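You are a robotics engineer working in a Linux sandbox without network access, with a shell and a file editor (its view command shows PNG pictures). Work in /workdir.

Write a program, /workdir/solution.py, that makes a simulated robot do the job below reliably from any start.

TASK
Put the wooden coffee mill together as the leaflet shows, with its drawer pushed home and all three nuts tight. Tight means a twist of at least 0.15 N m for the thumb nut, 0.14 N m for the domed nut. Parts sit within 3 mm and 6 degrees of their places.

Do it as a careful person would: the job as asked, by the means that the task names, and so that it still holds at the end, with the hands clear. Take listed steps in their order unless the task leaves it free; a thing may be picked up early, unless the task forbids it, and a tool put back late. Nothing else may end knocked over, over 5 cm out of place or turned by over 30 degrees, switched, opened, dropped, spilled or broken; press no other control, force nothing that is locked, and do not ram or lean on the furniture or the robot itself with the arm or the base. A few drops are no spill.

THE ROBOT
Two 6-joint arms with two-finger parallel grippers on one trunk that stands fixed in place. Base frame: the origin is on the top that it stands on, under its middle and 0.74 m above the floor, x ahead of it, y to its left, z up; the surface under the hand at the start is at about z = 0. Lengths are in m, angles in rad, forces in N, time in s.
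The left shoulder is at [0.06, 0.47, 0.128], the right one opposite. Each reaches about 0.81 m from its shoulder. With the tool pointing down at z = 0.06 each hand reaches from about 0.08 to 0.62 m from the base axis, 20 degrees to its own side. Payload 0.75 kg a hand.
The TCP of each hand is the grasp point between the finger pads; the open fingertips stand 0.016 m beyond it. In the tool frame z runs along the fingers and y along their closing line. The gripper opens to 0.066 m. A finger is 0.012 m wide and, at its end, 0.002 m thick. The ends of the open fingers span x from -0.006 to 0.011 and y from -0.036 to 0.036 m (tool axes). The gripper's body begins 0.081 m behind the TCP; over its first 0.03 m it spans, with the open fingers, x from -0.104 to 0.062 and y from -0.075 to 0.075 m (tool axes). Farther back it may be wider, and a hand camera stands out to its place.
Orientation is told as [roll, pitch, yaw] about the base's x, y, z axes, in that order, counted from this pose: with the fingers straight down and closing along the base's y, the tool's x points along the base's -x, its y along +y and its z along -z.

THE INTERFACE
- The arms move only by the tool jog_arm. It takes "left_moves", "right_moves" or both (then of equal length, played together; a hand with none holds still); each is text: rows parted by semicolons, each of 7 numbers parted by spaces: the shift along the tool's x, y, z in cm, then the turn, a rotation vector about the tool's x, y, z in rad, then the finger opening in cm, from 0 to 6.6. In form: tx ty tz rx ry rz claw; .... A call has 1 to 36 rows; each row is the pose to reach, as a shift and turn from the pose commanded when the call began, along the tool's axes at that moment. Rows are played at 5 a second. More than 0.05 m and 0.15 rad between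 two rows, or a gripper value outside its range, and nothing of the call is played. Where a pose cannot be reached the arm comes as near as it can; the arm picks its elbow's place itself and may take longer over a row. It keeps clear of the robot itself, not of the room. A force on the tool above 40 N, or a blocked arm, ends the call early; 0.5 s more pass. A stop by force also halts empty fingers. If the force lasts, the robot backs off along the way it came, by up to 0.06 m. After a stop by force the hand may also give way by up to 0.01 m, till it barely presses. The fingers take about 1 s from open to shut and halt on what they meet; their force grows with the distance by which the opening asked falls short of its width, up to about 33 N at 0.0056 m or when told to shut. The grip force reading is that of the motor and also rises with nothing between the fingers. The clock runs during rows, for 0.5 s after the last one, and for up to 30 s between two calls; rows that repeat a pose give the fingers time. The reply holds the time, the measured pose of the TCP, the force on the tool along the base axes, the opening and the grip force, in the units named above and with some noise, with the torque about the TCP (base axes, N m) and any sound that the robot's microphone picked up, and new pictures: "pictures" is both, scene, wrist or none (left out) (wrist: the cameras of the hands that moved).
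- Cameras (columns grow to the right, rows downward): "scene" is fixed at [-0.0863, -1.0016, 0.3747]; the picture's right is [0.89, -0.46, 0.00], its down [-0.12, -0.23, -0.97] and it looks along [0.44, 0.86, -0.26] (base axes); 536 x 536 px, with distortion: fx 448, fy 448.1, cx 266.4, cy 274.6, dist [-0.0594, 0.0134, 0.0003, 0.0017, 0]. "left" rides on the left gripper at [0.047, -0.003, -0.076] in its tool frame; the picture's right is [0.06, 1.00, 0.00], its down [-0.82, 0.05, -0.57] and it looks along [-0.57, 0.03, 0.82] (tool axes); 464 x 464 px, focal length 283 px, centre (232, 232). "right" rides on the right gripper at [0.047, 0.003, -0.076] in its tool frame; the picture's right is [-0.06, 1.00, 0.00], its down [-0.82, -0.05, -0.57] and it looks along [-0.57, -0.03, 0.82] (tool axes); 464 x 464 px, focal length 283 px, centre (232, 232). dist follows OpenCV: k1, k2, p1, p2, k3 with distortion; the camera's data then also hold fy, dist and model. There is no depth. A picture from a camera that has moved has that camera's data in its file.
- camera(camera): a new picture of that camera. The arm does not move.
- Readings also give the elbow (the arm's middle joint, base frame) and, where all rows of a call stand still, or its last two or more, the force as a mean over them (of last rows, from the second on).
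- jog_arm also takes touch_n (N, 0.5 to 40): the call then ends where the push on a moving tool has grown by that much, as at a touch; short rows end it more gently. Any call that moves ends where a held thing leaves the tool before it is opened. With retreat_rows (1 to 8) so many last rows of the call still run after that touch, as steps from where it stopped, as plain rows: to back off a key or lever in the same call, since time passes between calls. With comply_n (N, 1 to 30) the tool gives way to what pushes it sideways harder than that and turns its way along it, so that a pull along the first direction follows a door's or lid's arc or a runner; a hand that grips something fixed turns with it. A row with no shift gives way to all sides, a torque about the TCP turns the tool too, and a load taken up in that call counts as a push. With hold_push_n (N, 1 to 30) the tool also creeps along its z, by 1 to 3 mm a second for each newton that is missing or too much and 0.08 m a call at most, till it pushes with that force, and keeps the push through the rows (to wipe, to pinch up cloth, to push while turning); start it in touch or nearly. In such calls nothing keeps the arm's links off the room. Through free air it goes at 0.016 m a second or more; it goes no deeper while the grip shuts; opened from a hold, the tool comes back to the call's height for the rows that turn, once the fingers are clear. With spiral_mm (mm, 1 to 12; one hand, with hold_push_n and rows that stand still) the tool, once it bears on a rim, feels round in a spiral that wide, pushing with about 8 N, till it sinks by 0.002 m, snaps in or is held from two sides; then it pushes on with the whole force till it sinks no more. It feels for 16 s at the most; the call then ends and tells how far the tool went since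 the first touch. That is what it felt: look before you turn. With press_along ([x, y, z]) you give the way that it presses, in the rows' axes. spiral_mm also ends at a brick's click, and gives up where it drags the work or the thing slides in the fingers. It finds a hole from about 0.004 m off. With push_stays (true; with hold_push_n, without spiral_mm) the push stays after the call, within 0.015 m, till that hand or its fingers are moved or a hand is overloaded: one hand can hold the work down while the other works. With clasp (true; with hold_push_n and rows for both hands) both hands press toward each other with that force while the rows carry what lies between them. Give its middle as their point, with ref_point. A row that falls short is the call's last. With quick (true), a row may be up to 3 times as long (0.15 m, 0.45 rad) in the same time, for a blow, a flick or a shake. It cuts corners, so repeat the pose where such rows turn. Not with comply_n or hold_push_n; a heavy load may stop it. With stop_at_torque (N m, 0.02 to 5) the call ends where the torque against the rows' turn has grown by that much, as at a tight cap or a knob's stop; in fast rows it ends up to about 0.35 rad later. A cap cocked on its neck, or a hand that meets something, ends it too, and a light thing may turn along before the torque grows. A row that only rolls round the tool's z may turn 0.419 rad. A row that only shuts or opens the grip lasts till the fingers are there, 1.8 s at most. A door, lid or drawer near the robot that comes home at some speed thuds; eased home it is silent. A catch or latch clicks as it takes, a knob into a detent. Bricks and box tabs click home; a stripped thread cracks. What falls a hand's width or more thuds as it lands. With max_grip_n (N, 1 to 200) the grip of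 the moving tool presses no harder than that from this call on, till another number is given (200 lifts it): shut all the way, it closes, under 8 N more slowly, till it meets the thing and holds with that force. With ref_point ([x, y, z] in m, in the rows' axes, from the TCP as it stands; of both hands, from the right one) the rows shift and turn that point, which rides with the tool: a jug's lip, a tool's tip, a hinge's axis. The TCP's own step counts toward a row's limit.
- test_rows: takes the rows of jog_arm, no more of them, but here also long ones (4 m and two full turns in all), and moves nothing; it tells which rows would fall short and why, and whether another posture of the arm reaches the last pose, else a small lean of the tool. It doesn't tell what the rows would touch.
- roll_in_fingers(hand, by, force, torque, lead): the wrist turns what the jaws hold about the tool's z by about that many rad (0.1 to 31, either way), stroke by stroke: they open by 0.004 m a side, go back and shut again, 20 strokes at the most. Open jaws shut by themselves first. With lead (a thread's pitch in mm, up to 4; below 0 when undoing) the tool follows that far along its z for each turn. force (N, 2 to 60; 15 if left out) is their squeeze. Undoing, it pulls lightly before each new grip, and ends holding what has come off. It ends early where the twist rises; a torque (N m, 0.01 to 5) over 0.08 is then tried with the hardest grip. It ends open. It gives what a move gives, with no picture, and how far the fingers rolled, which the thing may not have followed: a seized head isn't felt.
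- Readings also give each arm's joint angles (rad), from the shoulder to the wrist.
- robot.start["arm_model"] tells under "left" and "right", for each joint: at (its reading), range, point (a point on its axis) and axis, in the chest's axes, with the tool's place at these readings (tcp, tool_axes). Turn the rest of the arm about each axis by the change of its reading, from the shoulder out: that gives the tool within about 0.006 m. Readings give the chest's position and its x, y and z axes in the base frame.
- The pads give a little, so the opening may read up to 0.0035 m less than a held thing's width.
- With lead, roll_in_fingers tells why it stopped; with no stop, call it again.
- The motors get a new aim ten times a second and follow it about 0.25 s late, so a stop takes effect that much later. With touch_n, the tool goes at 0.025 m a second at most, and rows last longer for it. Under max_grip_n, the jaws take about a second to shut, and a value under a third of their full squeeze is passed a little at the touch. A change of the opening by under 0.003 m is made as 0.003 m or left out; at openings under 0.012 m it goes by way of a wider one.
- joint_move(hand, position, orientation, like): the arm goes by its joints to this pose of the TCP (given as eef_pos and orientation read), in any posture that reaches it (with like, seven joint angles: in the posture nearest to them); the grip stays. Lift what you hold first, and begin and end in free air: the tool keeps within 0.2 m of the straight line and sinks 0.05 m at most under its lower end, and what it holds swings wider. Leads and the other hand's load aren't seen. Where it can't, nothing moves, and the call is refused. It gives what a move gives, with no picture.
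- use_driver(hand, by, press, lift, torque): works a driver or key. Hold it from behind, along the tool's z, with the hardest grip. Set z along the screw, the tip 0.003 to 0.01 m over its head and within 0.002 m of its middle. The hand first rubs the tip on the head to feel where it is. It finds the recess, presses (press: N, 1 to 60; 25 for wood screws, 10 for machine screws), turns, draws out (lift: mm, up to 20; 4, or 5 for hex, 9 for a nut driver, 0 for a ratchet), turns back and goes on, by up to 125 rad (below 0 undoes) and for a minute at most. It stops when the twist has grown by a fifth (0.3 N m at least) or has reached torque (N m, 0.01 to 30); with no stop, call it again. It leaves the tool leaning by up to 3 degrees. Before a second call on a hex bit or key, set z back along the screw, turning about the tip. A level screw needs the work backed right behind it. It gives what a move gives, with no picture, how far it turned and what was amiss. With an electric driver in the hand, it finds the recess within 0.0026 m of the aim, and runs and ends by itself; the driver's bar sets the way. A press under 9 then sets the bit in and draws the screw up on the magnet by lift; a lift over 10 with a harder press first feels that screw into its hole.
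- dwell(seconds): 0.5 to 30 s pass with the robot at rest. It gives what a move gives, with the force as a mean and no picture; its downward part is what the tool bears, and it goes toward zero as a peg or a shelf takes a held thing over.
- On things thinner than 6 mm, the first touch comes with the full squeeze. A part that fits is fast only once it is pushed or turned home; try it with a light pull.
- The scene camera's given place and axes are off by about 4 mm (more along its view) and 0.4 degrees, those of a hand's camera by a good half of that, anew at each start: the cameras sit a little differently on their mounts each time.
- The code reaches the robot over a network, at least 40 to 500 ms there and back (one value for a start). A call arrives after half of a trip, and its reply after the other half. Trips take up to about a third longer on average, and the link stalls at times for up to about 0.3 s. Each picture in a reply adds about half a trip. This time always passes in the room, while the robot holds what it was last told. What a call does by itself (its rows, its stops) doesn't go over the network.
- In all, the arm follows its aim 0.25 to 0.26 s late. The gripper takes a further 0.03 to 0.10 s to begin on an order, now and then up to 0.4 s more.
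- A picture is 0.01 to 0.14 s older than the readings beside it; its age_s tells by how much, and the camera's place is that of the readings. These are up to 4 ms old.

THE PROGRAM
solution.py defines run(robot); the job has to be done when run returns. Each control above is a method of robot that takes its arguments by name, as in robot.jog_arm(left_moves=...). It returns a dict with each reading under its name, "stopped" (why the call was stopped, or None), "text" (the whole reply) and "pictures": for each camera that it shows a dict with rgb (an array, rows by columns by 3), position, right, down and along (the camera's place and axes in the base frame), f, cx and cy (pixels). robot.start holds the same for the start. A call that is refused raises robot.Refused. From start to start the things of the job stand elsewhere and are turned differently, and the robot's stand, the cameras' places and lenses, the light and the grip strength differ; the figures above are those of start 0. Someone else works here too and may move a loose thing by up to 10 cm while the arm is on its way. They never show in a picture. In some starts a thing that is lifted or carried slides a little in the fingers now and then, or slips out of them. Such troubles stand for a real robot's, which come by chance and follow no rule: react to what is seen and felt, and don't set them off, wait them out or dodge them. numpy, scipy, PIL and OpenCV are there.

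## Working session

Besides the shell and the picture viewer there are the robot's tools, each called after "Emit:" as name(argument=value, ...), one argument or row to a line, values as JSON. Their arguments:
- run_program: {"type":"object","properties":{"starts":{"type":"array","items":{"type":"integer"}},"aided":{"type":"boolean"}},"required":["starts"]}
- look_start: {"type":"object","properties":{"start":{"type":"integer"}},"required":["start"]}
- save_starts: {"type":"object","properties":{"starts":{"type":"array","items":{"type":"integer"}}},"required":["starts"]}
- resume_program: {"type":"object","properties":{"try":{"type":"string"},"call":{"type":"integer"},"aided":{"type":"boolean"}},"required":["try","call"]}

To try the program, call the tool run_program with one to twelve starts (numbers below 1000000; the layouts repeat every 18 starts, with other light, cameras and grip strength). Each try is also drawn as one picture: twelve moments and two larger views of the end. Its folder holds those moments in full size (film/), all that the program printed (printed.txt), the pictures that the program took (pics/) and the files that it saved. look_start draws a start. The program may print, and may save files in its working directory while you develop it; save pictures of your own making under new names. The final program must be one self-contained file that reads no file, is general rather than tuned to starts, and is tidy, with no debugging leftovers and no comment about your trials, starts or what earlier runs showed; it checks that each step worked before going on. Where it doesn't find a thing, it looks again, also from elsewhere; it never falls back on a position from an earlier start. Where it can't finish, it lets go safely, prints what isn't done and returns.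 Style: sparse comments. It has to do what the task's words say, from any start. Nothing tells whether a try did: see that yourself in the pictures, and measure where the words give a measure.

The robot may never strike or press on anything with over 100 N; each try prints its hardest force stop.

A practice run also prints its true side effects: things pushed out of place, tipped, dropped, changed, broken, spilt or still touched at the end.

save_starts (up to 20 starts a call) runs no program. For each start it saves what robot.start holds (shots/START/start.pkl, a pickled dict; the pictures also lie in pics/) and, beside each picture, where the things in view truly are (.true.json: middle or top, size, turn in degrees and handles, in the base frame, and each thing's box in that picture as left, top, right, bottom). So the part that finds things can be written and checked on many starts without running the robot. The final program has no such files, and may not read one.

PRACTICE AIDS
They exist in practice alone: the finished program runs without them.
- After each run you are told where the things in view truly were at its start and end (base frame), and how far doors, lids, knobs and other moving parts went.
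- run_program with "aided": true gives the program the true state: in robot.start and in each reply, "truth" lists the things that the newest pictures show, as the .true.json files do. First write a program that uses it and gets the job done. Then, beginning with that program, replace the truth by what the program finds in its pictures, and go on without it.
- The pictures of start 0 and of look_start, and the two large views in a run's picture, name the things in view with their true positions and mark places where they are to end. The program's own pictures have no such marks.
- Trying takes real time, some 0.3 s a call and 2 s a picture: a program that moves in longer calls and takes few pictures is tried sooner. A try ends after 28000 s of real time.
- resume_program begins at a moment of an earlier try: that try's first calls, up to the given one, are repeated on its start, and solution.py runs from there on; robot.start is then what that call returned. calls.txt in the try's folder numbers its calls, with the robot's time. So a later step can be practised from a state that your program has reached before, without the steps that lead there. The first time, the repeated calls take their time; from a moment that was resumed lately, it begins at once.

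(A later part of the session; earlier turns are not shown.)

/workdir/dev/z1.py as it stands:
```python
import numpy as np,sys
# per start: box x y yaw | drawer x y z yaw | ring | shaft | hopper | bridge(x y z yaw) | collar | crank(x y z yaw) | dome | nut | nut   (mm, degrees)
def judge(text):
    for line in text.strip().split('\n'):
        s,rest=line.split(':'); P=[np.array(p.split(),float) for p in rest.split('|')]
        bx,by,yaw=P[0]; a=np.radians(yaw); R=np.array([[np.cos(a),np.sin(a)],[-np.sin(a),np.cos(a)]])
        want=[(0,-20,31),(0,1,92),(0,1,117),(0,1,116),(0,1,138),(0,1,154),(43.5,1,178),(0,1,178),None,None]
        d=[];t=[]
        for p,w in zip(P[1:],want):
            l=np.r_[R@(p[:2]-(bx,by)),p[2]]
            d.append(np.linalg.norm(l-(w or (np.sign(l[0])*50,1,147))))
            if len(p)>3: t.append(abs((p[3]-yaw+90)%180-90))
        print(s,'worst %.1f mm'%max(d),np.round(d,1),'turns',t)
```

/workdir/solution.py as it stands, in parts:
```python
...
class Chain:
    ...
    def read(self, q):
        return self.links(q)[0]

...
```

Emit:
run_program(
  starts=[230,231,232,233,234,235,236,237,238,239,240,241],
)

```text
start 230: the program ran to its end; ended at 1412 s after 644 calls; force stops 0; side effects: none; picture: runs/053_start230/film.png
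truly, at the start (base frame, m): mill box middle [0.231, -0.081, 0.077], turned -92.0 degrees; grounds drawer middle [0.271, 0.313, 0.031], turned -95.0 degrees; burr ring middle [0.388, 0.319, 0.027], turned -95.0 degrees; burr shaft middle [0.365, 0.221, 0.075], turned -95.0 degrees; brass hopper middle [0.232, 0.181, 0.027], turned -95.0 degrees; shaft bridge middle [0.415, -0.33, 0.026], turned -90.0 degrees; notched collar middle [0.295, -0.42, 0.015], turned -90.0 degrees; mill crank middle [0.337, -0.324, 0.04], turned -90.0 degrees; domed nut middle [0.235, -0.37, 0.02], turned -90.0 degrees; thumb nut middle [0.245, -0.25, 0.016], turned -90.0 degrees; thumb nut middle [0.245, -0.31, 0.016], turned -90.0 degrees; mill fittings board middle [0.325, -0.33, 0.011], turned -90.0 degrees; mill parts board middle [0.307, 0.245, 0.012], turned -95.0 degrees; box mill leaflet middle [0.607, -0.391, 0.133], turned -98.0 degrees
truly, at the end (base frame, m): mill box middle [0.245, -0.079, 0.077], turned -93.0 degrees; grounds drawer middle [0.225, -0.079, 0.031], turned -93.0 degrees; burr ring middle [0.247, -0.079, 0.092], turned -143.0 degrees; burr shaft middle [0.247, -0.08, 0.117], turned -104.0 degrees; brass hopper middle [0.247, -0.079, 0.116], turned -122.0 degrees; shaft bridge middle [0.246, -0.08, 0.138], turned -94.0 degrees; notched collar middle [0.246, -0.081, 0.154], turned -10.0 degrees; mill crank middle [0.244, -0.124, 0.177], turned -94.0 degrees; domed nut middle [0.246, -0.081, 0.179], turned 154.0 degrees; thumb nut middle [0.249, -0.029, 0.147], turned -45.0 degrees; thumb nut middle [0.243, -0.129, 0.147], turned -53.0 degrees; mill fittings board middle [0.325, -0.33, 0.011], turned -90.0 degrees; mill parts board middle [0.307, 0.245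, 0.012], turned -95.0 degrees; box mill leaflet middle [0.607, -0.391, 0.133], turned -98.0 degrees
Trouble with the thumb nut: the thumb nut is not where it was.
Trouble with the domed nut: the left hand was stopped: out of reach.
The mill is together.

start 231: the program ran to its end; ended at 1232 s after 576 calls; force stops 0; side effects: none; picture: runs/053_start231/film.png
truly, at the start (base frame, m): mill box middle [0.242, -0.041, 0.077], turned -110.0 degrees; grounds drawer middle [0.277, 0.272, 0.031], turned -95.0 degrees; burr ring middle [0.393, 0.276, 0.027], turned -95.0 degrees; burr shaft middle [0.369, 0.178, 0.075], turned -95.0 degrees; brass hopper middle [0.235, 0.14, 0.027], turned -95.0 degrees; shaft bridge middle [0.417, -0.341, 0.026], turned -82.0 degrees; notched collar middle [0.311, -0.447, 0.015], turned -82.0 degrees; mill crank middle [0.339, -0.346, 0.04], turned -82.0 degrees; domed nut middle [0.245, -0.406, 0.02], turned -82.0 degrees; thumb nut middle [0.238, -0.286, 0.016], turned -82.0 degrees; thumb nut middle [0.246, -0.345, 0.016], turned -82.0 degrees; mill fittings board middle [0.328, -0.354, 0.011], turned -82.0 degrees; box mill leaflet middle [0.608, -0.405, 0.133], turned -96.0 degrees; mill parts board middle [0.311, 0.203, 0.012], turned -95.0 degrees
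truly, at the end (base frame, m): mill box middle [0.244, -0.049, 0.077], turned -115.0 degrees; grounds drawer middle [0.227, -0.04, 0.031], turned -115.0 degrees; burr ring middle [0.245, -0.05, 0.092], turned -137.0 degrees; burr shaft middle [0.245, -0.051, 0.117], turned -125.0 degrees; brass hopper middle [0.245, -0.049, 0.116], turned -130.0 degrees; shaft bridge middle [0.244, -0.05, 0.138], turned -115.0 degrees; notched collar middle [0.244, -0.052, 0.154], turned -38.0 degrees; mill crank middle [0.225, -0.091, 0.177], turned -116.0 degrees; domed nut middle [0.244, -0.051, 0.179], turned -164.0 degrees; thumb nut middle [0.266, -0.004, 0.147], turned 130.0 degrees; thumb nut middle [0.224, -0.095, 0.147], turned -50.0 degrees; mill fittings board middle [0.328, -0.354, 0.011], turned -82.0 degrees; mill parts board middle [0.311, 0.203, 0.012], turned -95.0 degrees; box mill leaflet middle [0.608, -0.405, 0.133], turned -96.0 degrees
The mill is together.

start 232: the program ran to its end; ended at 1243 s after 605 calls; force stops 0; side effects: none; picture: runs/053_start232/film.png
truly, at the start (base frame, m): mill box middle [0.259, -0.036, 0.077], turned -116.0 degrees; grounds drawer middle [0.276, 0.31, 0.031], turned -89.0 degrees; burr ring middle [0.392, 0.328, 0.027], turned -89.0 degrees; burr shaft middle [0.379, 0.228, 0.075], turned -89.0 degrees; brass hopper middle [0.25, 0.175, 0.027], turned -89.0 degrees; shaft bridge middle [0.416, -0.307, 0.026], turned -97.0 degrees; notched collar middle [0.286, -0.382, 0.015], turned -97.0 degrees; mill crank middle [0.339, -0.291, 0.04], turned -97.0 degrees; domed nut middle [0.232, -0.325, 0.02], turned -97.0 degrees; thumb nut middle [0.257, -0.207, 0.016], turned -97.0 degrees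; thumb nut middle [0.25, -0.267, 0.016], turned -97.0 degrees; mill fittings board middle [0.327, -0.296, 0.011], turned -97.0 degrees; mill parts board middle [0.319, 0.246, 0.012], turned -89.0 degrees; box mill leaflet middle [0.64, -0.384, 0.133], turned -90.0 degrees
truly, at the end (base frame, m): mill box middle [0.26, -0.047, 0.077], turned -118.0 degrees; grounds drawer middle [0.242, -0.037, 0.031], turned -118.0 degrees; burr ring middle [0.261, -0.049, 0.092], turned -129.0 degrees; burr shaft middle [0.26, -0.048, 0.117], turned -127.0 degrees; brass hopper middle [0.261, -0.049, 0.116], turned -131.0 degrees; shaft bridge middle [0.261, -0.048, 0.138], turned -118.0 degrees; notched collar middle [0.26, -0.048, 0.154], turned -45.0 degrees; mill crank middle [0.24, -0.087, 0.178], turned -118.0 degrees; domed nut middle [0.26, -0.048, 0.178], turned 175.0 degrees; thumb nut middle [0.237, -0.092, 0.147], turned -97.0 degrees; thumb nut middle [0.284, -0.004, 0.147], turned -99.0 degrees; mill fittings board middle [0.327, -0.296, 0.011], turned -97.0 degrees; mill parts board middle [0.319, 0.246, 0.012], turned -89.0 degrees; box mill leaflet middle [0.64, -0.384, 0.133], turned -90.0 degrees
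truly, parts that move: pink cake box front wall turns from 90 (shut) to 0 (open) degrees: 0 at the start, 0 to 0 on the way, 0 at the end; pink cake box right front ear turns from 90 (shut) to 0 (open) degrees: -0 at the start, -0 to -0 on the way, -0 at the end; pink cake box left front ear turns from 90 (shut) to 0 (open) degrees: -0 at the start, -0 to -0 on the way, -0 at the end
The mill is together.

start 233: the program ran to its end; ended at 1503 s after 618 calls; force stops 0; side effects: none; picture: runs/053_start233/film.png
truly, at the start (base frame, m): mill box middle [0.231, -0.08, 0.077], turned -91.0 degrees; grounds drawer middle [0.273, 0.285, 0.031], turned -105.0 degrees; burr ring middle [0.388, 0.27, 0.027], turned -105.0 degrees; burr shaft middle [0.348, 0.177, 0.075], turned -105.0 degrees; brass hopper middle [0.21, 0.162, 0.027], turned -105.0 degrees; shaft bridge middle [0.417, -0.329, 0.026], turned -80.0 degrees; notched collar middle [0.314, -0.437, 0.015], turned -80.0 degrees; mill crank middle [0.339, -0.335, 0.04], turned -80.0 degrees; domed nut middle [0.246, -0.398, 0.02], turned -80.0 degrees; thumb nut middle [0.236, -0.278, 0.016], turned -80.0 degrees; thumb nut middle [0.246, -0.337, 0.016], turned -80.0 degrees; mill fittings board middle [0.328, -0.344, 0.011], turned -80.0 degrees; mill parts board middle [0.295, 0.212, 0.012], turned -105.0 degrees; box mill leaflet middle [0.617, -0.416, 0.133], turned -91.0 degrees
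truly, at the end (base frame, m): mill box middle [0.271, -0.071, 0.077], turned -92.0 degrees; grounds drawer middle [0.251, -0.069, 0.031], turned -92.0 degrees; burr ring middle [0.272, -0.071, 0.092], turned -152.0 degrees; burr shaft middle [0.272, -0.071, 0.117], turned 169.0 degrees; brass hopper middle [0.272, -0.071, 0.116], turned -98.0 degrees; shaft bridge middle [0.272, -0.071, 0.138], turned -92.0 degrees; notched collar middle [0.272, -0.072, 0.154], turned -10.0 degrees; mill crank middle [0.272, -0.116, 0.178], turned -91.0 degrees; domed nut middle [0.272, -0.072, 0.179], turned -173.0 degrees; thumb nut middle [0.271, -0.121, 0.147], turned -54.0 degrees; thumb nut middle [0.273, -0.021, 0.147], turned -84.0 degrees; mill fittings board middle [0.328, -0.344, 0.011], turned -80.0 degrees; mill parts board middle [0.295, 0.212, 0.012], turned -105.0 degrees; box mill leaflet middle [0.617, -0.416, 0.133], turned -91.0 degrees
The mill is together.

start 234: the program ran to its end; ended at 1803 s after 854 calls; force stops 0; side effects: none; picture: runs/053_start234/film.png
truly, at the start (base frame, m): mill box middle [0.219, -0.058, 0.077], turned -106.0 degrees; grounds drawer middle [0.283, 0.267, 0.031], turned -92.0 degrees; burr ring middle [0.399, 0.277, 0.027], turned -92.0 degrees; burr shaft middle [0.38, 0.178, 0.075], turned -92.0 degrees; brass hopper middle [0.248, 0.133, 0.027], turned -92.0 degrees; shaft bridge middle [0.415, -0.33, 0.026], turned -90.0 degrees; notched collar middle [0.295, -0.42, 0.015], turned -90.0 degrees; mill crank middle [0.337, -0.324, 0.04], turned -90.0 degrees; domed nut middle [0.235, -0.37, 0.02], turned -90.0 degrees; thumb nut middle [0.245, -0.25, 0.016], turned -90.0 degrees; thumb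 nut middle [0.245, -0.31, 0.016], turned -90.0 degrees; mill fittings board middle [0.325, -0.33, 0.011], turned -90.0 degrees; box mill leaflet middle [0.622, -0.386, 0.133], turned -91.0 degrees; mill parts board middle [0.321, 0.201, 0.012], turned -92.0 degrees
truly, at the end (base frame, m): mill box middle [0.228, -0.067, 0.077], turned -134.0 degrees; grounds drawer middle [0.214, -0.052, 0.031], turned -134.0 degrees; burr ring middle [0.229, -0.068, 0.092], turned -154.0 degrees; burr shaft middle [0.228, -0.068, 0.117], turned -143.0 degrees; brass hopper middle [0.229, -0.069, 0.116], turned -148.0 degrees; shaft bridge middle [0.228, -0.068, 0.138], turned -134.0 degrees; notched collar middle [0.228, -0.069, 0.154], turned -55.0 degrees; mill crank middle [0.197, -0.1, 0.178], turned -134.0 degrees; domed nut middle [0.227, -0.069, 0.178], turned -156.0 degrees; thumb nut middle [0.263, -0.032, 0.147], turned -107.0 degrees; thumb nut middle [0.194, -0.104, 0.147], turned -92.0 degrees; mill fittings board middle [0.325, -0.33, 0.011], turned -90.0 degrees; mill parts board middle [0.321, 0.201, 0.012], turned -92.0 degrees; box mill leaflet middle [0.622, -0.386, 0.133], turned -91.0 degrees
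truly, parts that move: pink cake box left front ear turns from 90 (shut) to 0 (open) degrees: -0 at the start, -0 to -0 on the way, -0 at the end; pink cake box front wall turns from 90 (shut) to 0 (open) degrees: 0 at the start, 0 to 0 on the way, 0 at the end; pink cake box right front ear turns from 90 (shut) to 0 (open) degrees: -0 at the start, -0 to -0 on the way, -0 at the end
The mill is together.

start 235: the program ran to its end; ended at 1376 s after 621 calls; force stops 0; side effects: none; picture: runs/053_start235/film.png
truly, at the start (base frame, m): mill box middle [0.231, -0.03, 0.077], turned -102.0 degrees; grounds drawer middle [0.279, 0.267, 0.031], turned -89.0 degrees; burr ring middle [0.395, 0.285, 0.027], turned -89.0 degrees; burr shaft middle [0.382, 0.184, 0.075], turned -89.0 degrees; brass hopper middle [0.253, 0.132, 0.027], turned -89.0 degrees; shaft bridge middle [0.417, -0.333, 0.026], turned -89.0 degrees; notched collar middle [0.298, -0.424, 0.015], turned -89.0 degrees; mill crank middle [0.339, -0.327, 0.04], turned -89.0 degrees; domed nut middle [0.237, -0.375, 0.02], turned -89.0 degrees; thumb nut middle [0.246, -0.255, 0.016], turned -89.0 degrees; thumb nut middle [0.246, -0.315, 0.016], turned -89.0 degrees; mill fittings board middle [0.327, -0.334, 0.011], turned -89.0 degrees; mill parts board middle [0.321, 0.203, 0.012], turned -89.0 degrees; box mill leaflet middle [0.578, -0.438, 0.133], turned -92.0 degrees
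truly, at the end (base frame, m): mill box middle [0.246, -0.06, 0.077], turned -114.0 degrees; grounds drawer middle [0.227, -0.051, 0.031], turned -114.0 degrees; burr ring middle [0.246, -0.061, 0.092], turned -129.0 degrees; burr shaft middle [0.246, -0.062, 0.117], turned -122.0 degrees; brass hopper middle [0.247, -0.062, 0.116], turned -141.0 degrees; shaft bridge middle [0.246, -0.062, 0.138], turned -114.0 degrees; notched collar middle [0.246, -0.062, 0.154], turned -37.0 degrees; mill crank middle [0.229, -0.103, 0.177], turned -113.0 degrees; domed nut middle [0.246, -0.063, 0.178], turned -136.0 degrees; thumb nut middle [0.267, -0.015, 0.147], turned -84.0 degrees; thumb nut middle [0.226, -0.106, 0.147], turned -73.0 degrees; mill fittings board middle [0.327, -0.334, 0.011], turned -89.0 degrees; mill parts board middle [0.321, 0.203, 0.012], turned -89.0 degrees; box mill leaflet middle [0.578, -0.438, 0.133], turned -92.0 degrees
The mill is together.

start 236: the program ran to its end; ended at 1296 s after 586 calls; force stops 0; side effects: none; picture: runs/053_start236/film.png
truly, at the start (base frame, m): mill box middle [0.267, 0.027, 0.077], turned -93.0 degrees; grounds drawer middle [0.275, 0.358, 0.031], turned -97.0 degrees; burr ring middle [0.392, 0.359, 0.027], turned -97.0 degrees; burr shaft middle [0.365, 0.261, 0.075], turned -97.0 degrees; brass hopper middle [0.23, 0.228, 0.027], turned -97.0 degrees; shaft bridge middle [0.417, -0.299, 0.026], turned -87.0 degrees; notched collar middle [0.302, -0.395, 0.015], turned -87.0 degrees; mill crank middle [0.339, -0.296, 0.04], turned -87.0 degrees; domed nut middle [0.239, -0.348, 0.02], turned -87.0 degrees; thumb nut middle [0.243, -0.228, 0.016], turned -87.0 degrees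; thumb nut middle [0.246, -0.288, 0.016], turned -87.0 degrees; mill fittings board middle [0.327, -0.304, 0.011], turned -87.0 degrees; box mill leaflet middle [0.617, -0.387, 0.133], turned -88.0 degrees; mill parts board middle [0.308, 0.288, 0.012], turned -97.0 degrees
truly, at the end (base frame, m): mill box middle [0.261, -0.063, 0.077], turned -100.0 degrees; grounds drawer middle [0.241, -0.061, 0.031], turned -100.0 degrees; burr ring middle [0.263, -0.063, 0.092], turned -153.0 degrees; burr shaft middle [0.262, -0.064, 0.117], turned -110.0 degrees; brass hopper middle [0.263, -0.064, 0.116], turned -118.0 degrees; shaft bridge middle [0.262, -0.064, 0.138], turned -100.0 degrees; notched collar middle [0.262, -0.065, 0.154], turned -18.0 degrees; mill crank middle [0.254, -0.107, 0.178], turned -100.0 degrees; domed nut middle [0.262, -0.065, 0.178], turned 170.0 degrees; thumb nut middle [0.271, -0.014, 0.147], turned -86.0 degrees; thumb nut middle [0.253, -0.113, 0.147], turned -54.0 degrees; mill fittings board middle [0.327, -0.304, 0.011], turned -87.0 degrees; mill parts board middle [0.308, 0.289, 0.012], turned -97.0 degrees; box mill leaflet middle [0.617, -0.387, 0.133], turned -88.0 degrees
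The mill is together.

start 237: the program ran to its end; ended at 1642 s after 731 calls; force stops 0; side effects: none; picture: runs/053_start237/film.png
truly, at the start (base frame, m): mill box middle [0.233, -0.046, 0.077], turned -118.0 degrees; grounds drawer middle [0.274, 0.339, 0.031], turned -88.0 degrees; burr ring middle [0.389, 0.358, 0.027], turned -88.0 degrees; burr shaft middle [0.378, 0.258, 0.075], turned -88.0 degrees; brass hopper middle [0.25, 0.203, 0.027], turned -88.0 degrees; shaft bridge middle [0.415, -0.28, 0.026], turned -90.0 degrees; notched collar middle [0.295, -0.37, 0.015], turned -90.0 degrees; mill crank middle [0.337, -0.274, 0.04], turned -90.0 degrees; domed nut middle [0.235, -0.32, 0.02], turned -90.0 degrees; thumb nut middle [0.245, -0.2, 0.016], turned -90.0 degrees; thumb nut middle [0.245, -0.26, 0.016], turned -90.0 degrees; mill fittings board middle [0.325, -0.28, 0.011], turned -90.0 degrees; mill parts board middle [0.317, 0.275, 0.012], turned -88.0 degrees; box mill leaflet middle [0.601, -0.395, 0.133], turned -90.0 degrees
truly, at the end (base frame, m): mill box middle [0.235, -0.05, 0.077], turned -134.0 degrees; grounds drawer middle [0.221, -0.036, 0.031], turned -133.0 degrees; burr ring middle [0.237, -0.052, 0.092], turned -157.0 degrees; burr shaft middle [0.236, -0.052, 0.117], turned -143.0 degrees; brass hopper middle [0.237, -0.052, 0.116], turned -133.0 degrees; shaft bridge middle [0.236, -0.052, 0.138], turned -134.0 degrees; notched collar middle [0.236, -0.052, 0.154], turned -55.0 degrees; mill crank middle [0.206, -0.084, 0.177], turned -132.0 degrees; domed nut middle [0.235, -0.052, 0.179], turned 147.0 degrees; thumb nut middle [0.271, -0.015, 0.147], turned -103.0 degrees; thumb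 nut middle [0.202, -0.087, 0.147], turned -91.0 degrees; mill fittings board middle [0.325, -0.28, 0.011], turned -90.0 degrees; mill parts board middle [0.317, 0.275, 0.012], turned -88.0 degrees; box mill leaflet middle [0.601, -0.395, 0.133], turned -90.0 degrees
Trouble with the bridge: the bridge slipped out of the fingers.
Trouble with the bridge: the bridge slipped out of the fingers.
The mill is together.

start 238: the program ran to its end; ended at 1657 s after 704 calls; force stops 0; side effects: none; picture: runs/053_start238/film.png
truly, at the start (base frame, m): mill box middle [0.227, -0.04, 0.077], turned -83.0 degrees; grounds drawer middle [0.275, 0.27, 0.031], turned -85.0 degrees; burr ring middle [0.389, 0.296, 0.027], turned -85.0 degrees; burr shaft middle [0.383, 0.195, 0.075], turned -85.0 degrees; shaft bridge middle [0.415, -0.33, 0.026], turned -90.0 degrees; notched collar middle [0.295, -0.42, 0.015], turned -90.0 degrees; mill crank middle [0.337, -0.324, 0.04], turned -90.0 degrees; domed nut middle [0.235, -0.37, 0.02], turned -90.0 degrees; thumb nut middle [0.245, -0.25, 0.016], turned -90.0 degrees; thumb nut middle [0.245, -0.31, 0.016], turned -90.0 degrees; box mill leaflet middle [0.581, -0.419, 0.133], turned -92.0 degrees; mill fittings board middle [0.325, -0.33, 0.011], turned -90.0 degrees; mill parts board middle [0.322, 0.209, 0.012], turned -85.0 degrees
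truly, at the end (base frame, m): mill box middle [0.241, -0.068, 0.077], turned -96.0 degrees; grounds drawer middle [0.221, -0.067, 0.031], turned -96.0 degrees; burr ring middle [0.241, -0.068, 0.092], turned -133.0 degrees; burr shaft middle [0.241, -0.068, 0.117], turned -106.0 degrees; brass hopper middle [0.241, -0.068, 0.116], turned -65.0 degrees; shaft bridge middle [0.242, -0.068, 0.138], turned -95.0 degrees; notched collar middle [0.242, -0.069, 0.154], turned -12.0 degrees; mill crank middle [0.237, -0.112, 0.178], turned -96.0 degrees; domed nut middle [0.241, -0.069, 0.178], turned 172.0 degrees; thumb nut middle [0.237, -0.118, 0.147], turned -54.0 degrees; thumb nut middle [0.246, -0.018, 0.147], turned -110.0 degrees; mill fittings board middle [0.325, -0.33, 0.011], turned -90.0 degrees; mill parts board middle [0.321, 0.209, 0.012], turned -85.0 degrees; box mill leaflet middle [0.581, -0.419, 0.133], turned -92.0 degrees
The mill is together.

start 239: the program ran to its end; ended at 2686 s after 1019 calls; force stops 0; side effects: none; picture: runs/053_start239/film.png
truly, at the start (base frame, m): mill box middle [0.259, -0.094, 0.077], turned -92.0 degrees; grounds drawer middle [0.28, 0.267, 0.031], turned -90.0 degrees; burr ring middle [0.396, 0.282, 0.027], turned -90.0 degrees; burr shaft middle [0.381, 0.182, 0.075], turned -90.0 degrees; brass hopper middle [0.251, 0.132, 0.027], turned -90.0 degrees; shaft bridge middle [0.413, -0.354, 0.026], turned -98.0 degrees; notched collar middle [0.282, -0.427, 0.015], turned -98.0 degrees; mill crank middle [0.336, -0.337, 0.04], turned -98.0 degrees; domed nut middle [0.229, -0.37, 0.02], turned -98.0 degrees; thumb nut middle [0.255, -0.252, 0.016], turned -98.0 degrees;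 thumb nut middle [0.247, -0.312, 0.016], turned -98.0 degrees; mill fittings board middle [0.324, -0.342, 0.011], turned -98.0 degrees; box mill leaflet middle [0.598, -0.437, 0.133], turned -91.0 degrees; mill parts board middle [0.321, 0.202, 0.012], turned -90.0 degrees
truly, at the end (base frame, m): mill box middle [0.258, -0.083, 0.077], turned -97.0 degrees; grounds drawer middle [0.238, -0.081, 0.031], turned -97.0 degrees; burr ring middle [0.26, -0.083, 0.092], turned -141.0 degrees; burr shaft middle [0.259, -0.084, 0.117], turned -106.0 degrees; brass hopper middle [0.26, -0.084, 0.116], turned -83.0 degrees; shaft bridge middle [0.259, -0.083, 0.138], turned -97.0 degrees; notched collar middle [0.259, -0.084, 0.154], turned -22.0 degrees; mill crank middle [0.254, -0.128, 0.178], turned -96.0 degrees; domed nut middle [0.259, -0.084, 0.178], turned 104.0 degrees; thumb nut middle [0.253, -0.133, 0.147], turned -57.0 degrees; thumb nut middle [0.265, -0.033, 0.147], turned -63.0 degrees; mill fittings board middle [0.324, -0.342, 0.011], turned -98.0 degrees; mill parts board middle [0.321, 0.203, 0.012], turned -90.0 degrees; box mill leaflet middle [0.598, -0.437, 0.133], turned -91.0 degrees
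Trouble with the thumb nut: the thumb nut slipped out of the fingers.
Trouble with the thumb nut: the thumb nut does not come tight.
The mill is together.

start 240: the program ran to its end; ended at 1460 s after 628 calls; force stops 0; side effects: none; picture: runs/053_start240/film.png
truly, at the start (base frame, m): mill box middle [0.256, -0.089, 0.077], turned -55.0 degrees; grounds drawer middle [0.276, 0.276, 0.031], turned -92.0 degrees; burr ring middle [0.393, 0.288, 0.027], turned -92.0 degrees; burr shaft middle [0.375, 0.188, 0.075], turned -92.0 degrees; brass hopper middle [0.243, 0.142, 0.027], turned -92.0 degrees; shaft bridge middle [0.416, -0.319, 0.026], turned -86.0 degrees; notched collar middle [0.303, -0.417, 0.015], turned -86.0 degrees; mill crank middle [0.338, -0.318, 0.04], turned -86.0 degrees; domed nut middle [0.239, -0.371, 0.02], turned -86.0 degrees; thumb nut middle [0.241, -0.25, 0.016], turned -86.0 degrees; thumb nut middle [0.245, -0.31, 0.016], turned -86.0 degrees; mill fittings board middle [0.327, -0.325, 0.011], turned -86.0 degrees; mill parts board middle [0.315, 0.21, 0.012], turned -92.0 degrees; box mill leaflet middle [0.626, -0.394, 0.133], turned -85.0 degrees
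truly, at the end (base frame, m): mill box middle [0.266, -0.055, 0.077], turned -67.0 degrees; grounds drawer middle [0.247, -0.062, 0.031], turned -67.0 degrees; burr ring middle [0.266, -0.055, 0.092], turned -128.0 degrees; burr shaft middle [0.267, -0.055, 0.117], turned -167.0 degrees; brass hopper middle [0.266, -0.056, 0.116], turned -137.0 degrees; shaft bridge middle [0.267, -0.055, 0.138], turned -67.0 degrees; notched collar middle [0.267, -0.055, 0.154], turned -82.0 degrees; mill crank middle [0.284, -0.095, 0.178], turned -67.0 degrees; domed nut middle [0.267, -0.055, 0.178], turned -175.0 degrees; thumb nut middle [0.247, -0.009, 0.147], turned -45.0 degrees; thumb nut middle [0.286, -0.101, 0.147], turned -21.0 degrees; mill fittings board middle [0.327, -0.325, 0.011], turned -86.0 degrees; mill parts board middle [0.315, 0.21, 0.012], turned -92.0 degrees; box mill leaflet middle [0.626, -0.394, 0.133], turned -85.0 degrees
The mill is together.

start 241: the program ran to its end; ended at 1802 s after 761 calls; force stops 0; side effects: none; picture: runs/053_start241/film.png
truly, at the start (base frame, m): mill box middle [0.22, -0.016, 0.077], turned -119.0 degrees; grounds drawer middle [0.287, 0.319, 0.031], turned -97.0 degrees; burr ring middle [0.404, 0.319, 0.027], turned -97.0 degrees; burr shaft middle [0.377, 0.222, 0.075], turned -97.0 degrees; brass hopper middle [0.242, 0.188, 0.027], turned -97.0 degrees; shaft bridge middle [0.416, -0.29, 0.026], turned -93.0 degrees; notched collar middle [0.291, -0.373, 0.015], turned -93.0 degrees; mill crank middle [0.338, -0.279, 0.04], turned -93.0 degrees; domed nut middle [0.234, -0.32, 0.02], turned -93.0 degrees; thumb nut middle [0.251, -0.201, 0.016], turned -93.0 degrees;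 thumb nut middle [0.247, -0.261, 0.016], turned -93.0 degrees; mill fittings board middle [0.326, -0.285, 0.011], turned -93.0 degrees; box mill leaflet middle [0.627, -0.386, 0.133], turned -91.0 degrees; mill parts board middle [0.32, 0.249, 0.012], turned -97.0 degrees
truly, at the end (base frame, m): mill box middle [0.224, -0.052, 0.077], turned -135.0 degrees; grounds drawer middle [0.211, -0.037, 0.031], turned -135.0 degrees; burr ring middle [0.226, -0.053, 0.092], turned -159.0 degrees; burr shaft middle [0.224, -0.054, 0.117], turned -146.0 degrees; brass hopper middle [0.226, -0.054, 0.116], turned -123.0 degrees; shaft bridge middle [0.225, -0.054, 0.138], turned -135.0 degrees; notched collar middle [0.224, -0.055, 0.154], turned -55.0 degrees; mill crank middle [0.193, -0.085, 0.177], turned -136.0 degrees; domed nut middle [0.224, -0.055, 0.179], turned 135.0 degrees; thumb nut middle [0.26, -0.018, 0.147], turned -125.0 degrees; thumb nut middle [0.189, -0.088, 0.147], turned -96.0 degrees; mill fittings board middle [0.326, -0.285, 0.011], turned -93.0 degrees; mill parts board middle [0.32, 0.249, 0.012], turned -97.0 degrees; box mill leaflet middle [0.627, -0.386, 0.133], turned -91.0 degrees
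truly, parts that move: pink cake box front wall turns from 90 (shut) to 0 (open) degrees: 0 at the start, 0 to 0 on the way, 0 at the end; pink cake box left front ear turns from 90 (shut) to 0 (open) degrees: -0 at the start, -0 to -0 on the way, -0 at the end
Trouble with the burr ring: the burr ring slipped out of the fingers.
Trouble with the hopper: the hopper is not where it was.
Trouble with the hopper: the hopper slipped out of the fingers.
Trouble with the bridge: the bridge slipped out of the fingers.
The mill is together.
```

```bash
cd /workdir && python3 - <<'E'
exec(open('dev/z1.py').read())
judge('''
230: 245 -79 -93|225 -79 31 -93|247 -79 92|247 -80 117|247 -79 116|246 -80 138 -94|246 -81 154|244 -124 177 -94|246 -81 179|249 -29 147|243 -129 147
231: 244 -49 -115|227 -40 31 -115|245 -50 92|245 -51 117|245 -49 116|244 -50 138 -115|244 -52 154|225 -91 177 -116|244 -51 179|266 -4 147|224 -95 147
232: 260 -47 -118|242 -37 31 -118|261 -49 92|260 -48 117|261 -49 116|261 -48 138 -118|260 -48 154|240 -87 178 -118|260 -48 178|237 -92 147|284 -4 147
233: 271 -71 -92|251 -69 31 -92|272 -71 92|272 -71 117|272 -71 116|272 -71 138 -92|272 -72 154|272 -116 178 -91|272 -72 179|271 -121 147|273 -21 147
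234: 228 -67 -134|214 -52 31 -134|229 -68 92|228 -68 117|229 -69 116|228 -68 138 -134|228 -69 154|197 -100 178 -134|227 -69 178|263 -32 147|194 -104 147
235: 246 -60 -114|227 -51 31 -114|246 -61 92|246 -62 117|247 -62 116|246 -62 138 -114|246 -62 154|229 -103 177 -113|246 -63 178|267 -15 147|226 -106 147
236: 261 -63 -100|241 -61 31 -100|263 -63 92|262 -64 117|263 -64 116|262 -64 138 -100|262 -65 154|254 -107 178 -100|262 -65 178|271 -14 147|253 -113 147
237: 235 -50 -134|221 -36 31 -133|237 -52 92|236 -52 117|237 -52 116|236 -52 138 -134|236 -52 154|206 -84 177 -132|235 -52 179|271 -15 147|202 -87 147
238: 241 -68 -96|221 -67 31 -96|241 -68 92|241 -68 117|241 -68 116|242 -68 138 -95|242 -69 154|237 -112 178 -96|241 -69 178|237 -118 147|246 -18 147
239: 258 -83 -97|238 -81 31 -97|260 -83 92|259 -84 117|260 -84 116|259 -83 138 -97|259 -84 154|254 -128 178 -96|259 -84 178|253 -133 147|265 -33 147
240: 266 -55 -67|247 -62 31 -67|266 -55 92|267 -55 117|266 -56 116|267 -55 138 -67|267 -55 154|284 -95 178 -67|267 -55 178|247 -9 147|286 -101 147
241: 224 -52 -135|211 -37 31 -135|226 -53 92|224 -54 117|226 -54 116|225 -54 138 -135|224 -55 154|193 -85 177 -136|224 -55 179|260 -18 147|189 -88 147
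''')
E
cmp solution.py dev/final_053.py && echo same
```

```text
230 worst 2.2 mm [1.  1.  1.4 1.  0.9 1.9 1.8 2.2 0.4 0.4] turns [np.float64(0.0), np.float64(1.0), np.float64(1.0)]
231 worst 2.8 mm [1.3 0.6 1.6 0.4 1.1 2.7 2.8 2.1 0.1 0.3] turns [np.float64(0.0), np.float64(0.0), np.float64(1.0)]
232 worst 1.5 mm [0.7 1.5 1.  1.5 0.5 1.  1.2 1.  0.6 0.8] turns [np.float64(0.0), np.float64(0.0), np.float64(0.0)]
233 worst 2.1 mm [1.3 0.  0.  0.  0.  1.  2.1 1.4 0.7 0.7] turns [np.float64(0.0), np.float64(0.0), np.float64(1.0)]
234 worst 2.2 mm [1.2 0.4 0.8 1.3 0.8 1.5 1.8 2.2 0.5 0.3] turns [np.float64(0.0), np.float64(0.0), np.float64(0.0)]
235 worst 3.0 mm [1.1 1.1 1.8 1.6 1.8 1.8 3.  2.7 0.4 0.6] turns [np.float64(0.0), np.float64(0.0), np.float64(1.0)]
236 worst 1.8 mm [1.5 1.  0.8 1.3 0.8 1.8 1.1 1.8 0.3 0.7] turns [np.float64(0.0), np.float64(0.0), np.float64(0.0)]
237 worst 2.3 mm [0.4 1.8 1.3 1.8 1.3 1.3 2.3 1.8 0.6 1.1] turns [np.float64(1.0), np.float64(0.0), np.float64(2.0)]
238 worst 1.3 mm [1.1 1.  1.  1.  0.1 0.9 0.8 1.3 0.3 1.3] turns [np.float64(0.0), np.float64(1.0), np.float64(0.0)]
239 worst 1.7 mm [0.5 1.  0.9 1.3 0.1 0.9 1.7 0.9 0.3 0.5] turns [np.float64(0.0), np.float64(0.0), np.float64(1.0)]
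240 worst 1.7 mm [1.  1.  0.4 1.7 0.4 0.4 0.4 0.4 0.6 0.6] turns [np.float64(0.0), np.float64(0.0), np.float64(0.0)]
241 worst 2.6 mm [1.4 1.3 1.5 1.8 1.3 2.4 2.1 2.6 0.7 0.4] turns [np.float64(0.0), np.float64(0.0), np.float64(1.0)]
same
```

View /workdir/runs/053_start239/film.png

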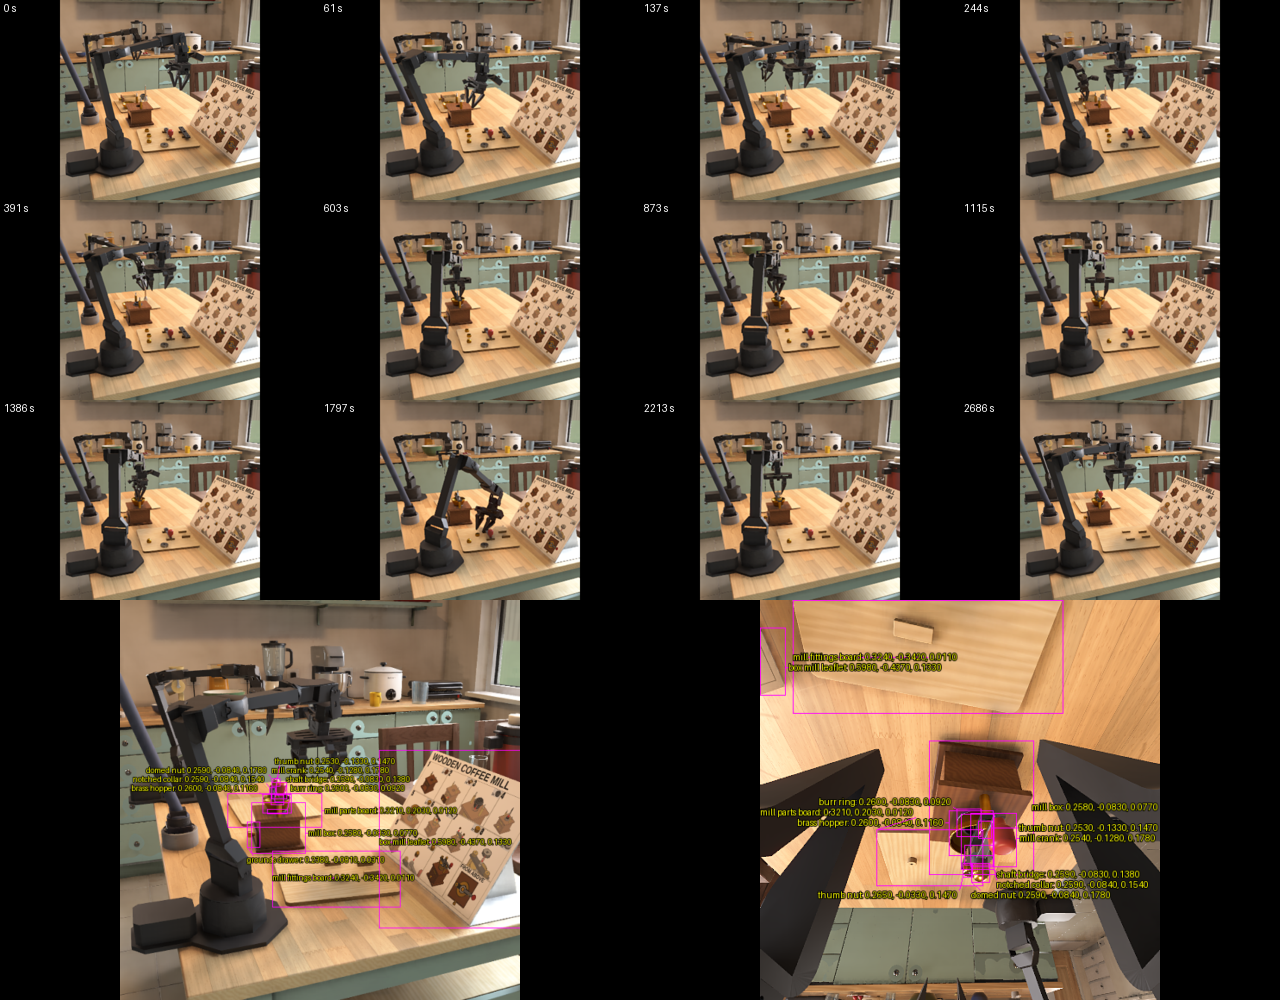

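Emit:
run_program(
  starts=[242,243,244,245,246,247],
)

```text
start 242: the program ran to its end; ended at 1497 s after 650 calls; force stops 0; side effects: none; picture: runs/054_start242/film.png
truly, at the start (base frame, m): mill box middle [0.268, -0.11, 0.077], turned -74.0 degrees; grounds drawer middle [0.29, 0.278, 0.031], turned -109.0 degrees; burr ring middle [0.405, 0.255, 0.027], turned -109.0 degrees; burr shaft middle [0.358, 0.165, 0.075], turned -109.0 degrees; brass hopper middle [0.219, 0.16, 0.027], turned -109.0 degrees; shaft bridge middle [0.415, -0.368, 0.026], turned -93.0 degrees; notched collar middle [0.291, -0.453, 0.015], turned -93.0 degrees; mill crank middle [0.338, -0.358, 0.04], turned -93.0 degrees; domed nut middle [0.234, -0.4, 0.02], turned -93.0 degrees; thumb nut middle [0.249, -0.281, 0.016], turned -93.0 degrees; thumb nut middle [0.246, -0.341, 0.016], turned -93.0 degrees; mill fittings board middle [0.325, -0.364, 0.011], turned -93.0 degrees; box mill leaflet middle [0.582, -0.412, 0.133], turned -92.0 degrees; mill parts board middle [0.308, 0.204, 0.012], turned -109.0 degrees
truly, at the end (base frame, m): mill box middle [0.27, -0.084, 0.077], turned -81.0 degrees; grounds drawer middle [0.25, -0.086, 0.031], turned -81.0 degrees; burr ring middle [0.271, -0.084, 0.092], turned -162.0 degrees; burr shaft middle [0.271, -0.084, 0.117], turned 179.0 degrees; brass hopper middle [0.271, -0.084, 0.116], turned -101.0 degrees; shaft bridge middle [0.272, -0.084, 0.138], turned -81.0 degrees; notched collar middle [0.272, -0.084, 0.154], turned -4.0 degrees; mill crank middle [0.278, -0.127, 0.178], turned -81.0 degrees; domed nut middle [0.272, -0.084, 0.178], turned 166.0 degrees; thumb nut middle [0.279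, -0.133, 0.147], turned -43.0 degrees; thumb nut middle [0.264, -0.034, 0.147], turned -27.0 degrees; mill fittings board middle [0.325, -0.364, 0.011], turned -93.0 degrees; mill parts board middle [0.307, 0.205, 0.012], turned -108.0 degrees; box mill leaflet middle [0.582, -0.412, 0.133], turned -92.0 degrees
The mill is together.

start 243: the program ran to its end; ended at 2639 s after 1048 calls; force stops 0; side effects: none; picture: runs/054_start243/film.png
truly, at the start (base frame, m): mill box middle [0.226, -0.077, 0.077], turned -65.0 degrees; grounds drawer middle [0.28, 0.3, 0.031], turned -94.0 degrees; burr ring middle [0.397, 0.307, 0.027], turned -94.0 degrees; burr shaft middle [0.375, 0.208, 0.075], turned -94.0 degrees; brass hopper middle [0.241, 0.168, 0.027], turned -94.0 degrees; shaft bridge middle [0.417, -0.332, 0.026], turned -82.0 degrees; notched collar middle [0.311, -0.438, 0.015], turned -82.0 degrees; mill crank middle [0.339, -0.337, 0.04], turned -82.0 degrees; domed nut middle [0.244, -0.397, 0.02], turned -82.0 degrees; thumb nut middle [0.237, -0.277, 0.016], turned -82.0 degrees; thumb nut middle [0.246, -0.336, 0.016], turned -82.0 degrees; mill fittings board middle [0.328, -0.345, 0.011], turned -82.0 degrees; box mill leaflet middle [0.62, -0.388, 0.133], turned -87.0 degrees; mill parts board middle [0.316, 0.232, 0.012], turned -94.0 degrees
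truly, at the end (base frame, m): mill box middle [0.244, -0.039, 0.077], turned -71.0 degrees; grounds drawer middle [0.224, -0.046, 0.031], turned -71.0 degrees; burr ring middle [0.244, -0.039, 0.092], turned -136.0 degrees; burr shaft middle [0.245, -0.039, 0.117], turned -170.0 degrees; brass hopper middle [0.244, -0.039, 0.116], turned -147.0 degrees; shaft bridge middle [0.245, -0.038, 0.138], turned -72.0 degrees; notched collar middle [0.245, -0.039, 0.154], turned -81.0 degrees; mill crank middle [0.26, -0.08, 0.178], turned -70.0 degrees; domed nut middle [0.245, -0.039, 0.178], turned 177.0 degrees; thumb nut middle [0.229, 0.009, 0.147], turned -125.0 degrees; thumb nut middle [0.26, -0.086, 0.147], turned -66.0 degrees; mill fittings board middle [0.328, -0.345, 0.011], turned -82.0 degrees; mill parts board middle [0.316, 0.233, 0.012], turned -94.0 degrees; box mill leaflet middle [0.62, -0.388, 0.133], turned -87.0 degrees
Trouble with the thumb nut: the box is not where it was.
The mill is together.

start 244: the program ran to its end; ended at 1426 s after 650 calls; force stops 0; side effects: none; picture: runs/054_start244/film.png
truly, at the start (base frame, m): mill box middle [0.265, -0.102, 0.077], turned -121.0 degrees; grounds drawer middle [0.282, 0.316, 0.031], turned -107.0 degrees; burr ring middle [0.397, 0.297, 0.027], turned -107.0 degrees; burr shaft middle [0.354, 0.205, 0.075], turned -107.0 degrees; brass hopper middle [0.215, 0.195, 0.027], turned -107.0 degrees; shaft bridge middle [0.418, -0.357, 0.026], turned -91.0 degrees; notched collar middle [0.296, -0.445, 0.015], turned -91.0 degrees; mill crank middle [0.34, -0.349, 0.04], turned -91.0 degrees; domed nut middle [0.237, -0.394, 0.02], turned -91.0 degrees; thumb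 nut middle [0.249, -0.274, 0.016], turned -91.0 degrees; thumb nut middle [0.248, -0.334, 0.016], turned -91.0 degrees; mill fittings board middle [0.328, -0.355, 0.011], turned -91.0 degrees; mill parts board middle [0.303, 0.242, 0.012], turned -107.0 degrees; box mill leaflet middle [0.614, -0.397, 0.133], turned -86.0 degrees
truly, at the end (base frame, m): mill box middle [0.255, -0.082, 0.077], turned -124.0 degrees; grounds drawer middle [0.238, -0.07, 0.031], turned -124.0 degrees; burr ring middle [0.255, -0.083, 0.092], turned 175.0 degrees; burr shaft middle [0.255, -0.083, 0.117], turned -133.0 degrees; brass hopper middle [0.254, -0.082, 0.116], turned -150.0 degrees; shaft bridge middle [0.255, -0.083, 0.138], turned -124.0 degrees; notched collar middle [0.255, -0.084, 0.154], turned -40.0 degrees; mill crank middle [0.231, -0.12, 0.177], turned -123.0 degrees; domed nut middle [0.255, -0.084, 0.179], turned 161.0 degrees; thumb nut middle [0.227, -0.124, 0.147], turned -87.0 degrees; thumb nut middle [0.283, -0.041, 0.147], turned -69.0 degrees; mill fittings board middle [0.328, -0.355, 0.011], turned -91.0 degrees; mill parts board middle [0.302, 0.242, 0.012], turned -107.0 degrees; box mill leaflet middle [0.614, -0.397, 0.133], turned -86.0 degrees
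The mill is together.

start 245: the program ran to its end; ended at 745 s after 335 calls; force stops 0; side effects: none; picture: runs/054_start245/film.png
truly, at the start (base frame, m): mill box middle [0.271, -0.033, 0.077], turned -71.0 degrees; grounds drawer middle [0.276, 0.304, 0.031], turned -90.0 degrees; burr ring middle [0.392, 0.319, 0.027], turned -90.0 degrees; burr shaft middle [0.376, 0.219, 0.075], turned -90.0 degrees; brass hopper middle [0.246, 0.169, 0.027], turned -90.0 degrees; shaft bridge middle [0.418, -0.334, 0.026], turned -86.0 degrees; notched collar middle [0.305, -0.433, 0.015], turned -86.0 degrees; mill crank middle [0.34, -0.334, 0.04], turned -86.0 degrees; domed nut middle [0.241, -0.387, 0.02], turned -86.0 degrees; thumb nut middle [0.243, -0.267, 0.016], turned -86.0 degrees; thumb nut middle [0.247, -0.327, 0.016], turned -86.0 degrees; mill fittings board middle [0.328, -0.341, 0.011], turned -86.0 degrees; box mill leaflet middle [0.623, -0.385, 0.133], turned -85.0 degrees; mill parts board middle [0.316, 0.239, 0.012], turned -90.0 degrees
truly, at the end (base frame, m): mill box middle [0.284, 0.014, 0.077], turned -87.0 degrees; grounds drawer middle [0.264, 0.014, 0.031], turned -87.0 degrees; burr ring middle [0.286, 0.014, 0.092], turned -152.0 degrees; burr shaft middle [0.285, 0.014, 0.117], turned -175.0 degrees; brass hopper middle [0.286, 0.014, 0.116], turned -147.0 degrees; shaft bridge middle [0.286, 0.013, 0.138], turned -87.0 degrees; notched collar middle [0.305, -0.433, 0.015], turned -86.0 degrees; mill crank middle [0.34, -0.334, 0.04], turned -86.0 degrees; domed nut middle [0.241, -0.387, 0.02], turned -86.0 degrees; thumb nut middle [0.283, 0.064, 0.147], turned 117.0 degrees; thumb nut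 middle [0.247, -0.327, 0.016], turned -86.0 degrees; mill fittings board middle [0.328, -0.341, 0.011], turned -86.0 degrees; mill parts board middle [0.316, 0.239, 0.012], turned -90.0 degrees; box mill leaflet middle [0.623, -0.385, 0.133], turned -85.0 degrees
Trouble with the drawer: the drawer is not where it was.
Trouble with the thumb nut: the box is not where it was.
Trouble with the thumb nut: the right hand cannot reach there.
Trouble with the thumb nut: the right hand cannot reach there.
Trouble with the thumb nut: the right hand cannot reach there.
Trouble with the thumb nut: the right hand cannot reach there.
Trouble with the thumb nut: the right hand cannot reach there.
Giving up: the thumb nut is not done.
Not done: thumb nut, thumb nut, collar, crank, domed nut.

start 246: the program ran to its end; ended at 1867 s after 883 calls; force stops 0; side effects: none; picture: runs/054_start246/film.png
truly, at the start (base frame, m): mill box middle [0.227, -0.046, 0.077], turned -72.0 degrees; grounds drawer middle [0.273, 0.272, 0.031], turned -90.0 degrees; burr ring middle [0.389, 0.287, 0.027], turned -90.0 degrees; burr shaft middle [0.374, 0.187, 0.075], turned -90.0 degrees; brass hopper middle [0.244, 0.137, 0.027], turned -90.0 degrees; shaft bridge middle [0.415, -0.332, 0.026], turned -90.0 degrees; notched collar middle [0.295, -0.421, 0.015], turned -90.0 degrees; mill crank middle [0.337, -0.325, 0.04], turned -90.0 degrees; domed nut middle [0.235, -0.371, 0.02], turned -90.0 degrees; thumb nut middle [0.245, -0.251, 0.016], turned -90.0 degrees; thumb nut middle [0.245, -0.311, 0.016], turned -90.0 degrees; mill fittings board middle [0.325, -0.332, 0.011], turned -90.0 degrees; mill parts board middle [0.314, 0.207, 0.012], turned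 -90.0 degrees; box mill leaflet middle [0.604, -0.401, 0.133], turned -98.0 degrees
truly, at the end (base frame, m): mill box middle [0.251, -0.073, 0.077], turned -85.0 degrees; grounds drawer middle [0.23, -0.074, 0.031], turned -85.0 degrees; burr ring middle [0.252, -0.074, 0.092], turned -145.0 degrees; burr shaft middle [0.252, -0.074, 0.117], turned -96.0 degrees; brass hopper middle [0.252, -0.074, 0.116], turned -91.0 degrees; shaft bridge middle [0.252, -0.073, 0.138], turned -85.0 degrees; notched collar middle [0.252, -0.074, 0.154], turned -2.0 degrees; mill crank middle [0.255, -0.117, 0.178], turned -86.0 degrees; domed nut middle [0.252, -0.074, 0.178], turned -162.0 degrees; thumb nut middle [0.256, -0.123, 0.147], turned -57.0 degrees; thumb nut middle [0.247, -0.023, 0.147], turned 95.0 degrees; mill fittings board middle [0.325, -0.332, 0.011], turned -90.0 degrees; mill parts board middle [0.314, 0.207, 0.012], turned -90.0 degrees; box mill leaflet middle [0.604, -0.401, 0.133], turned -98.0 degrees
Trouble with the drawer: the left fingers met something.
Trouble with the bridge: the bridge slipped out of the fingers.
The mill is together.

start 247: the program ran to its end; ended at 1373 s after 601 calls; force stops 0; side effects: none; picture: runs/054_start247/film.png
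truly, at the start (base frame, m): mill box middle [0.243, -0.061, 0.077], turned -63.0 degrees; grounds drawer middle [0.279, 0.27, 0.031], turned -90.0 degrees; burr ring middle [0.395, 0.285, 0.027], turned -90.0 degrees; burr shaft middle [0.379, 0.185, 0.075], turned -90.0 degrees; brass hopper middle [0.249, 0.135, 0.027], turned -90.0 degrees; shaft bridge middle [0.415, -0.33, 0.026], turned -90.0 degrees; notched collar middle [0.295, -0.42, 0.015], turned -90.0 degrees; mill crank middle [0.337, -0.324, 0.04], turned -90.0 degrees; domed nut middle [0.235, -0.37, 0.02], turned -90.0 degrees; thumb nut middle [0.245, -0.25, 0.016], turned -90.0 degrees; thumb nut middle [0.245, -0.31, 0.016], turned -90.0 degrees; mill fittings board middle [0.325, -0.33, 0.011], turned -90.0 degrees; box mill leaflet middle [0.612, -0.407, 0.133], turned -93.0 degrees; mill parts board middle [0.32, 0.205, 0.012], turned -90.0 degrees
truly, at the end (base frame, m): mill box middle [0.267, -0.063, 0.077], turned -76.0 degrees; grounds drawer middle [0.248, -0.067, 0.031], turned -76.0 degrees; burr ring middle [0.269, -0.063, 0.092], turned -135.0 degrees; burr shaft middle [0.269, -0.064, 0.117], turned -85.0 degrees; brass hopper middle [0.269, -0.064, 0.116], turned -113.0 degrees; shaft bridge middle [0.269, -0.063, 0.138], turned -76.0 degrees; notched collar middle [0.269, -0.064, 0.154], turned -81.0 degrees; mill crank middle [0.28, -0.106, 0.178], turned -75.0 degrees; domed nut middle [0.269, -0.064, 0.178], turned 104.0 degrees; thumb nut middle [0.256, -0.015, 0.147], turned -57.0 degrees; thumb nut middle [0.281, -0.112, 0.147], turned -33.0 degrees; mill fittings board middle [0.325, -0.33, 0.011], turned -90.0 degrees; mill parts board middle [0.319, 0.205,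 0.012], turned -90.0 degrees; box mill leaflet middle [0.612, -0.407, 0.133], turned -93.0 degrees
The mill is together.
```

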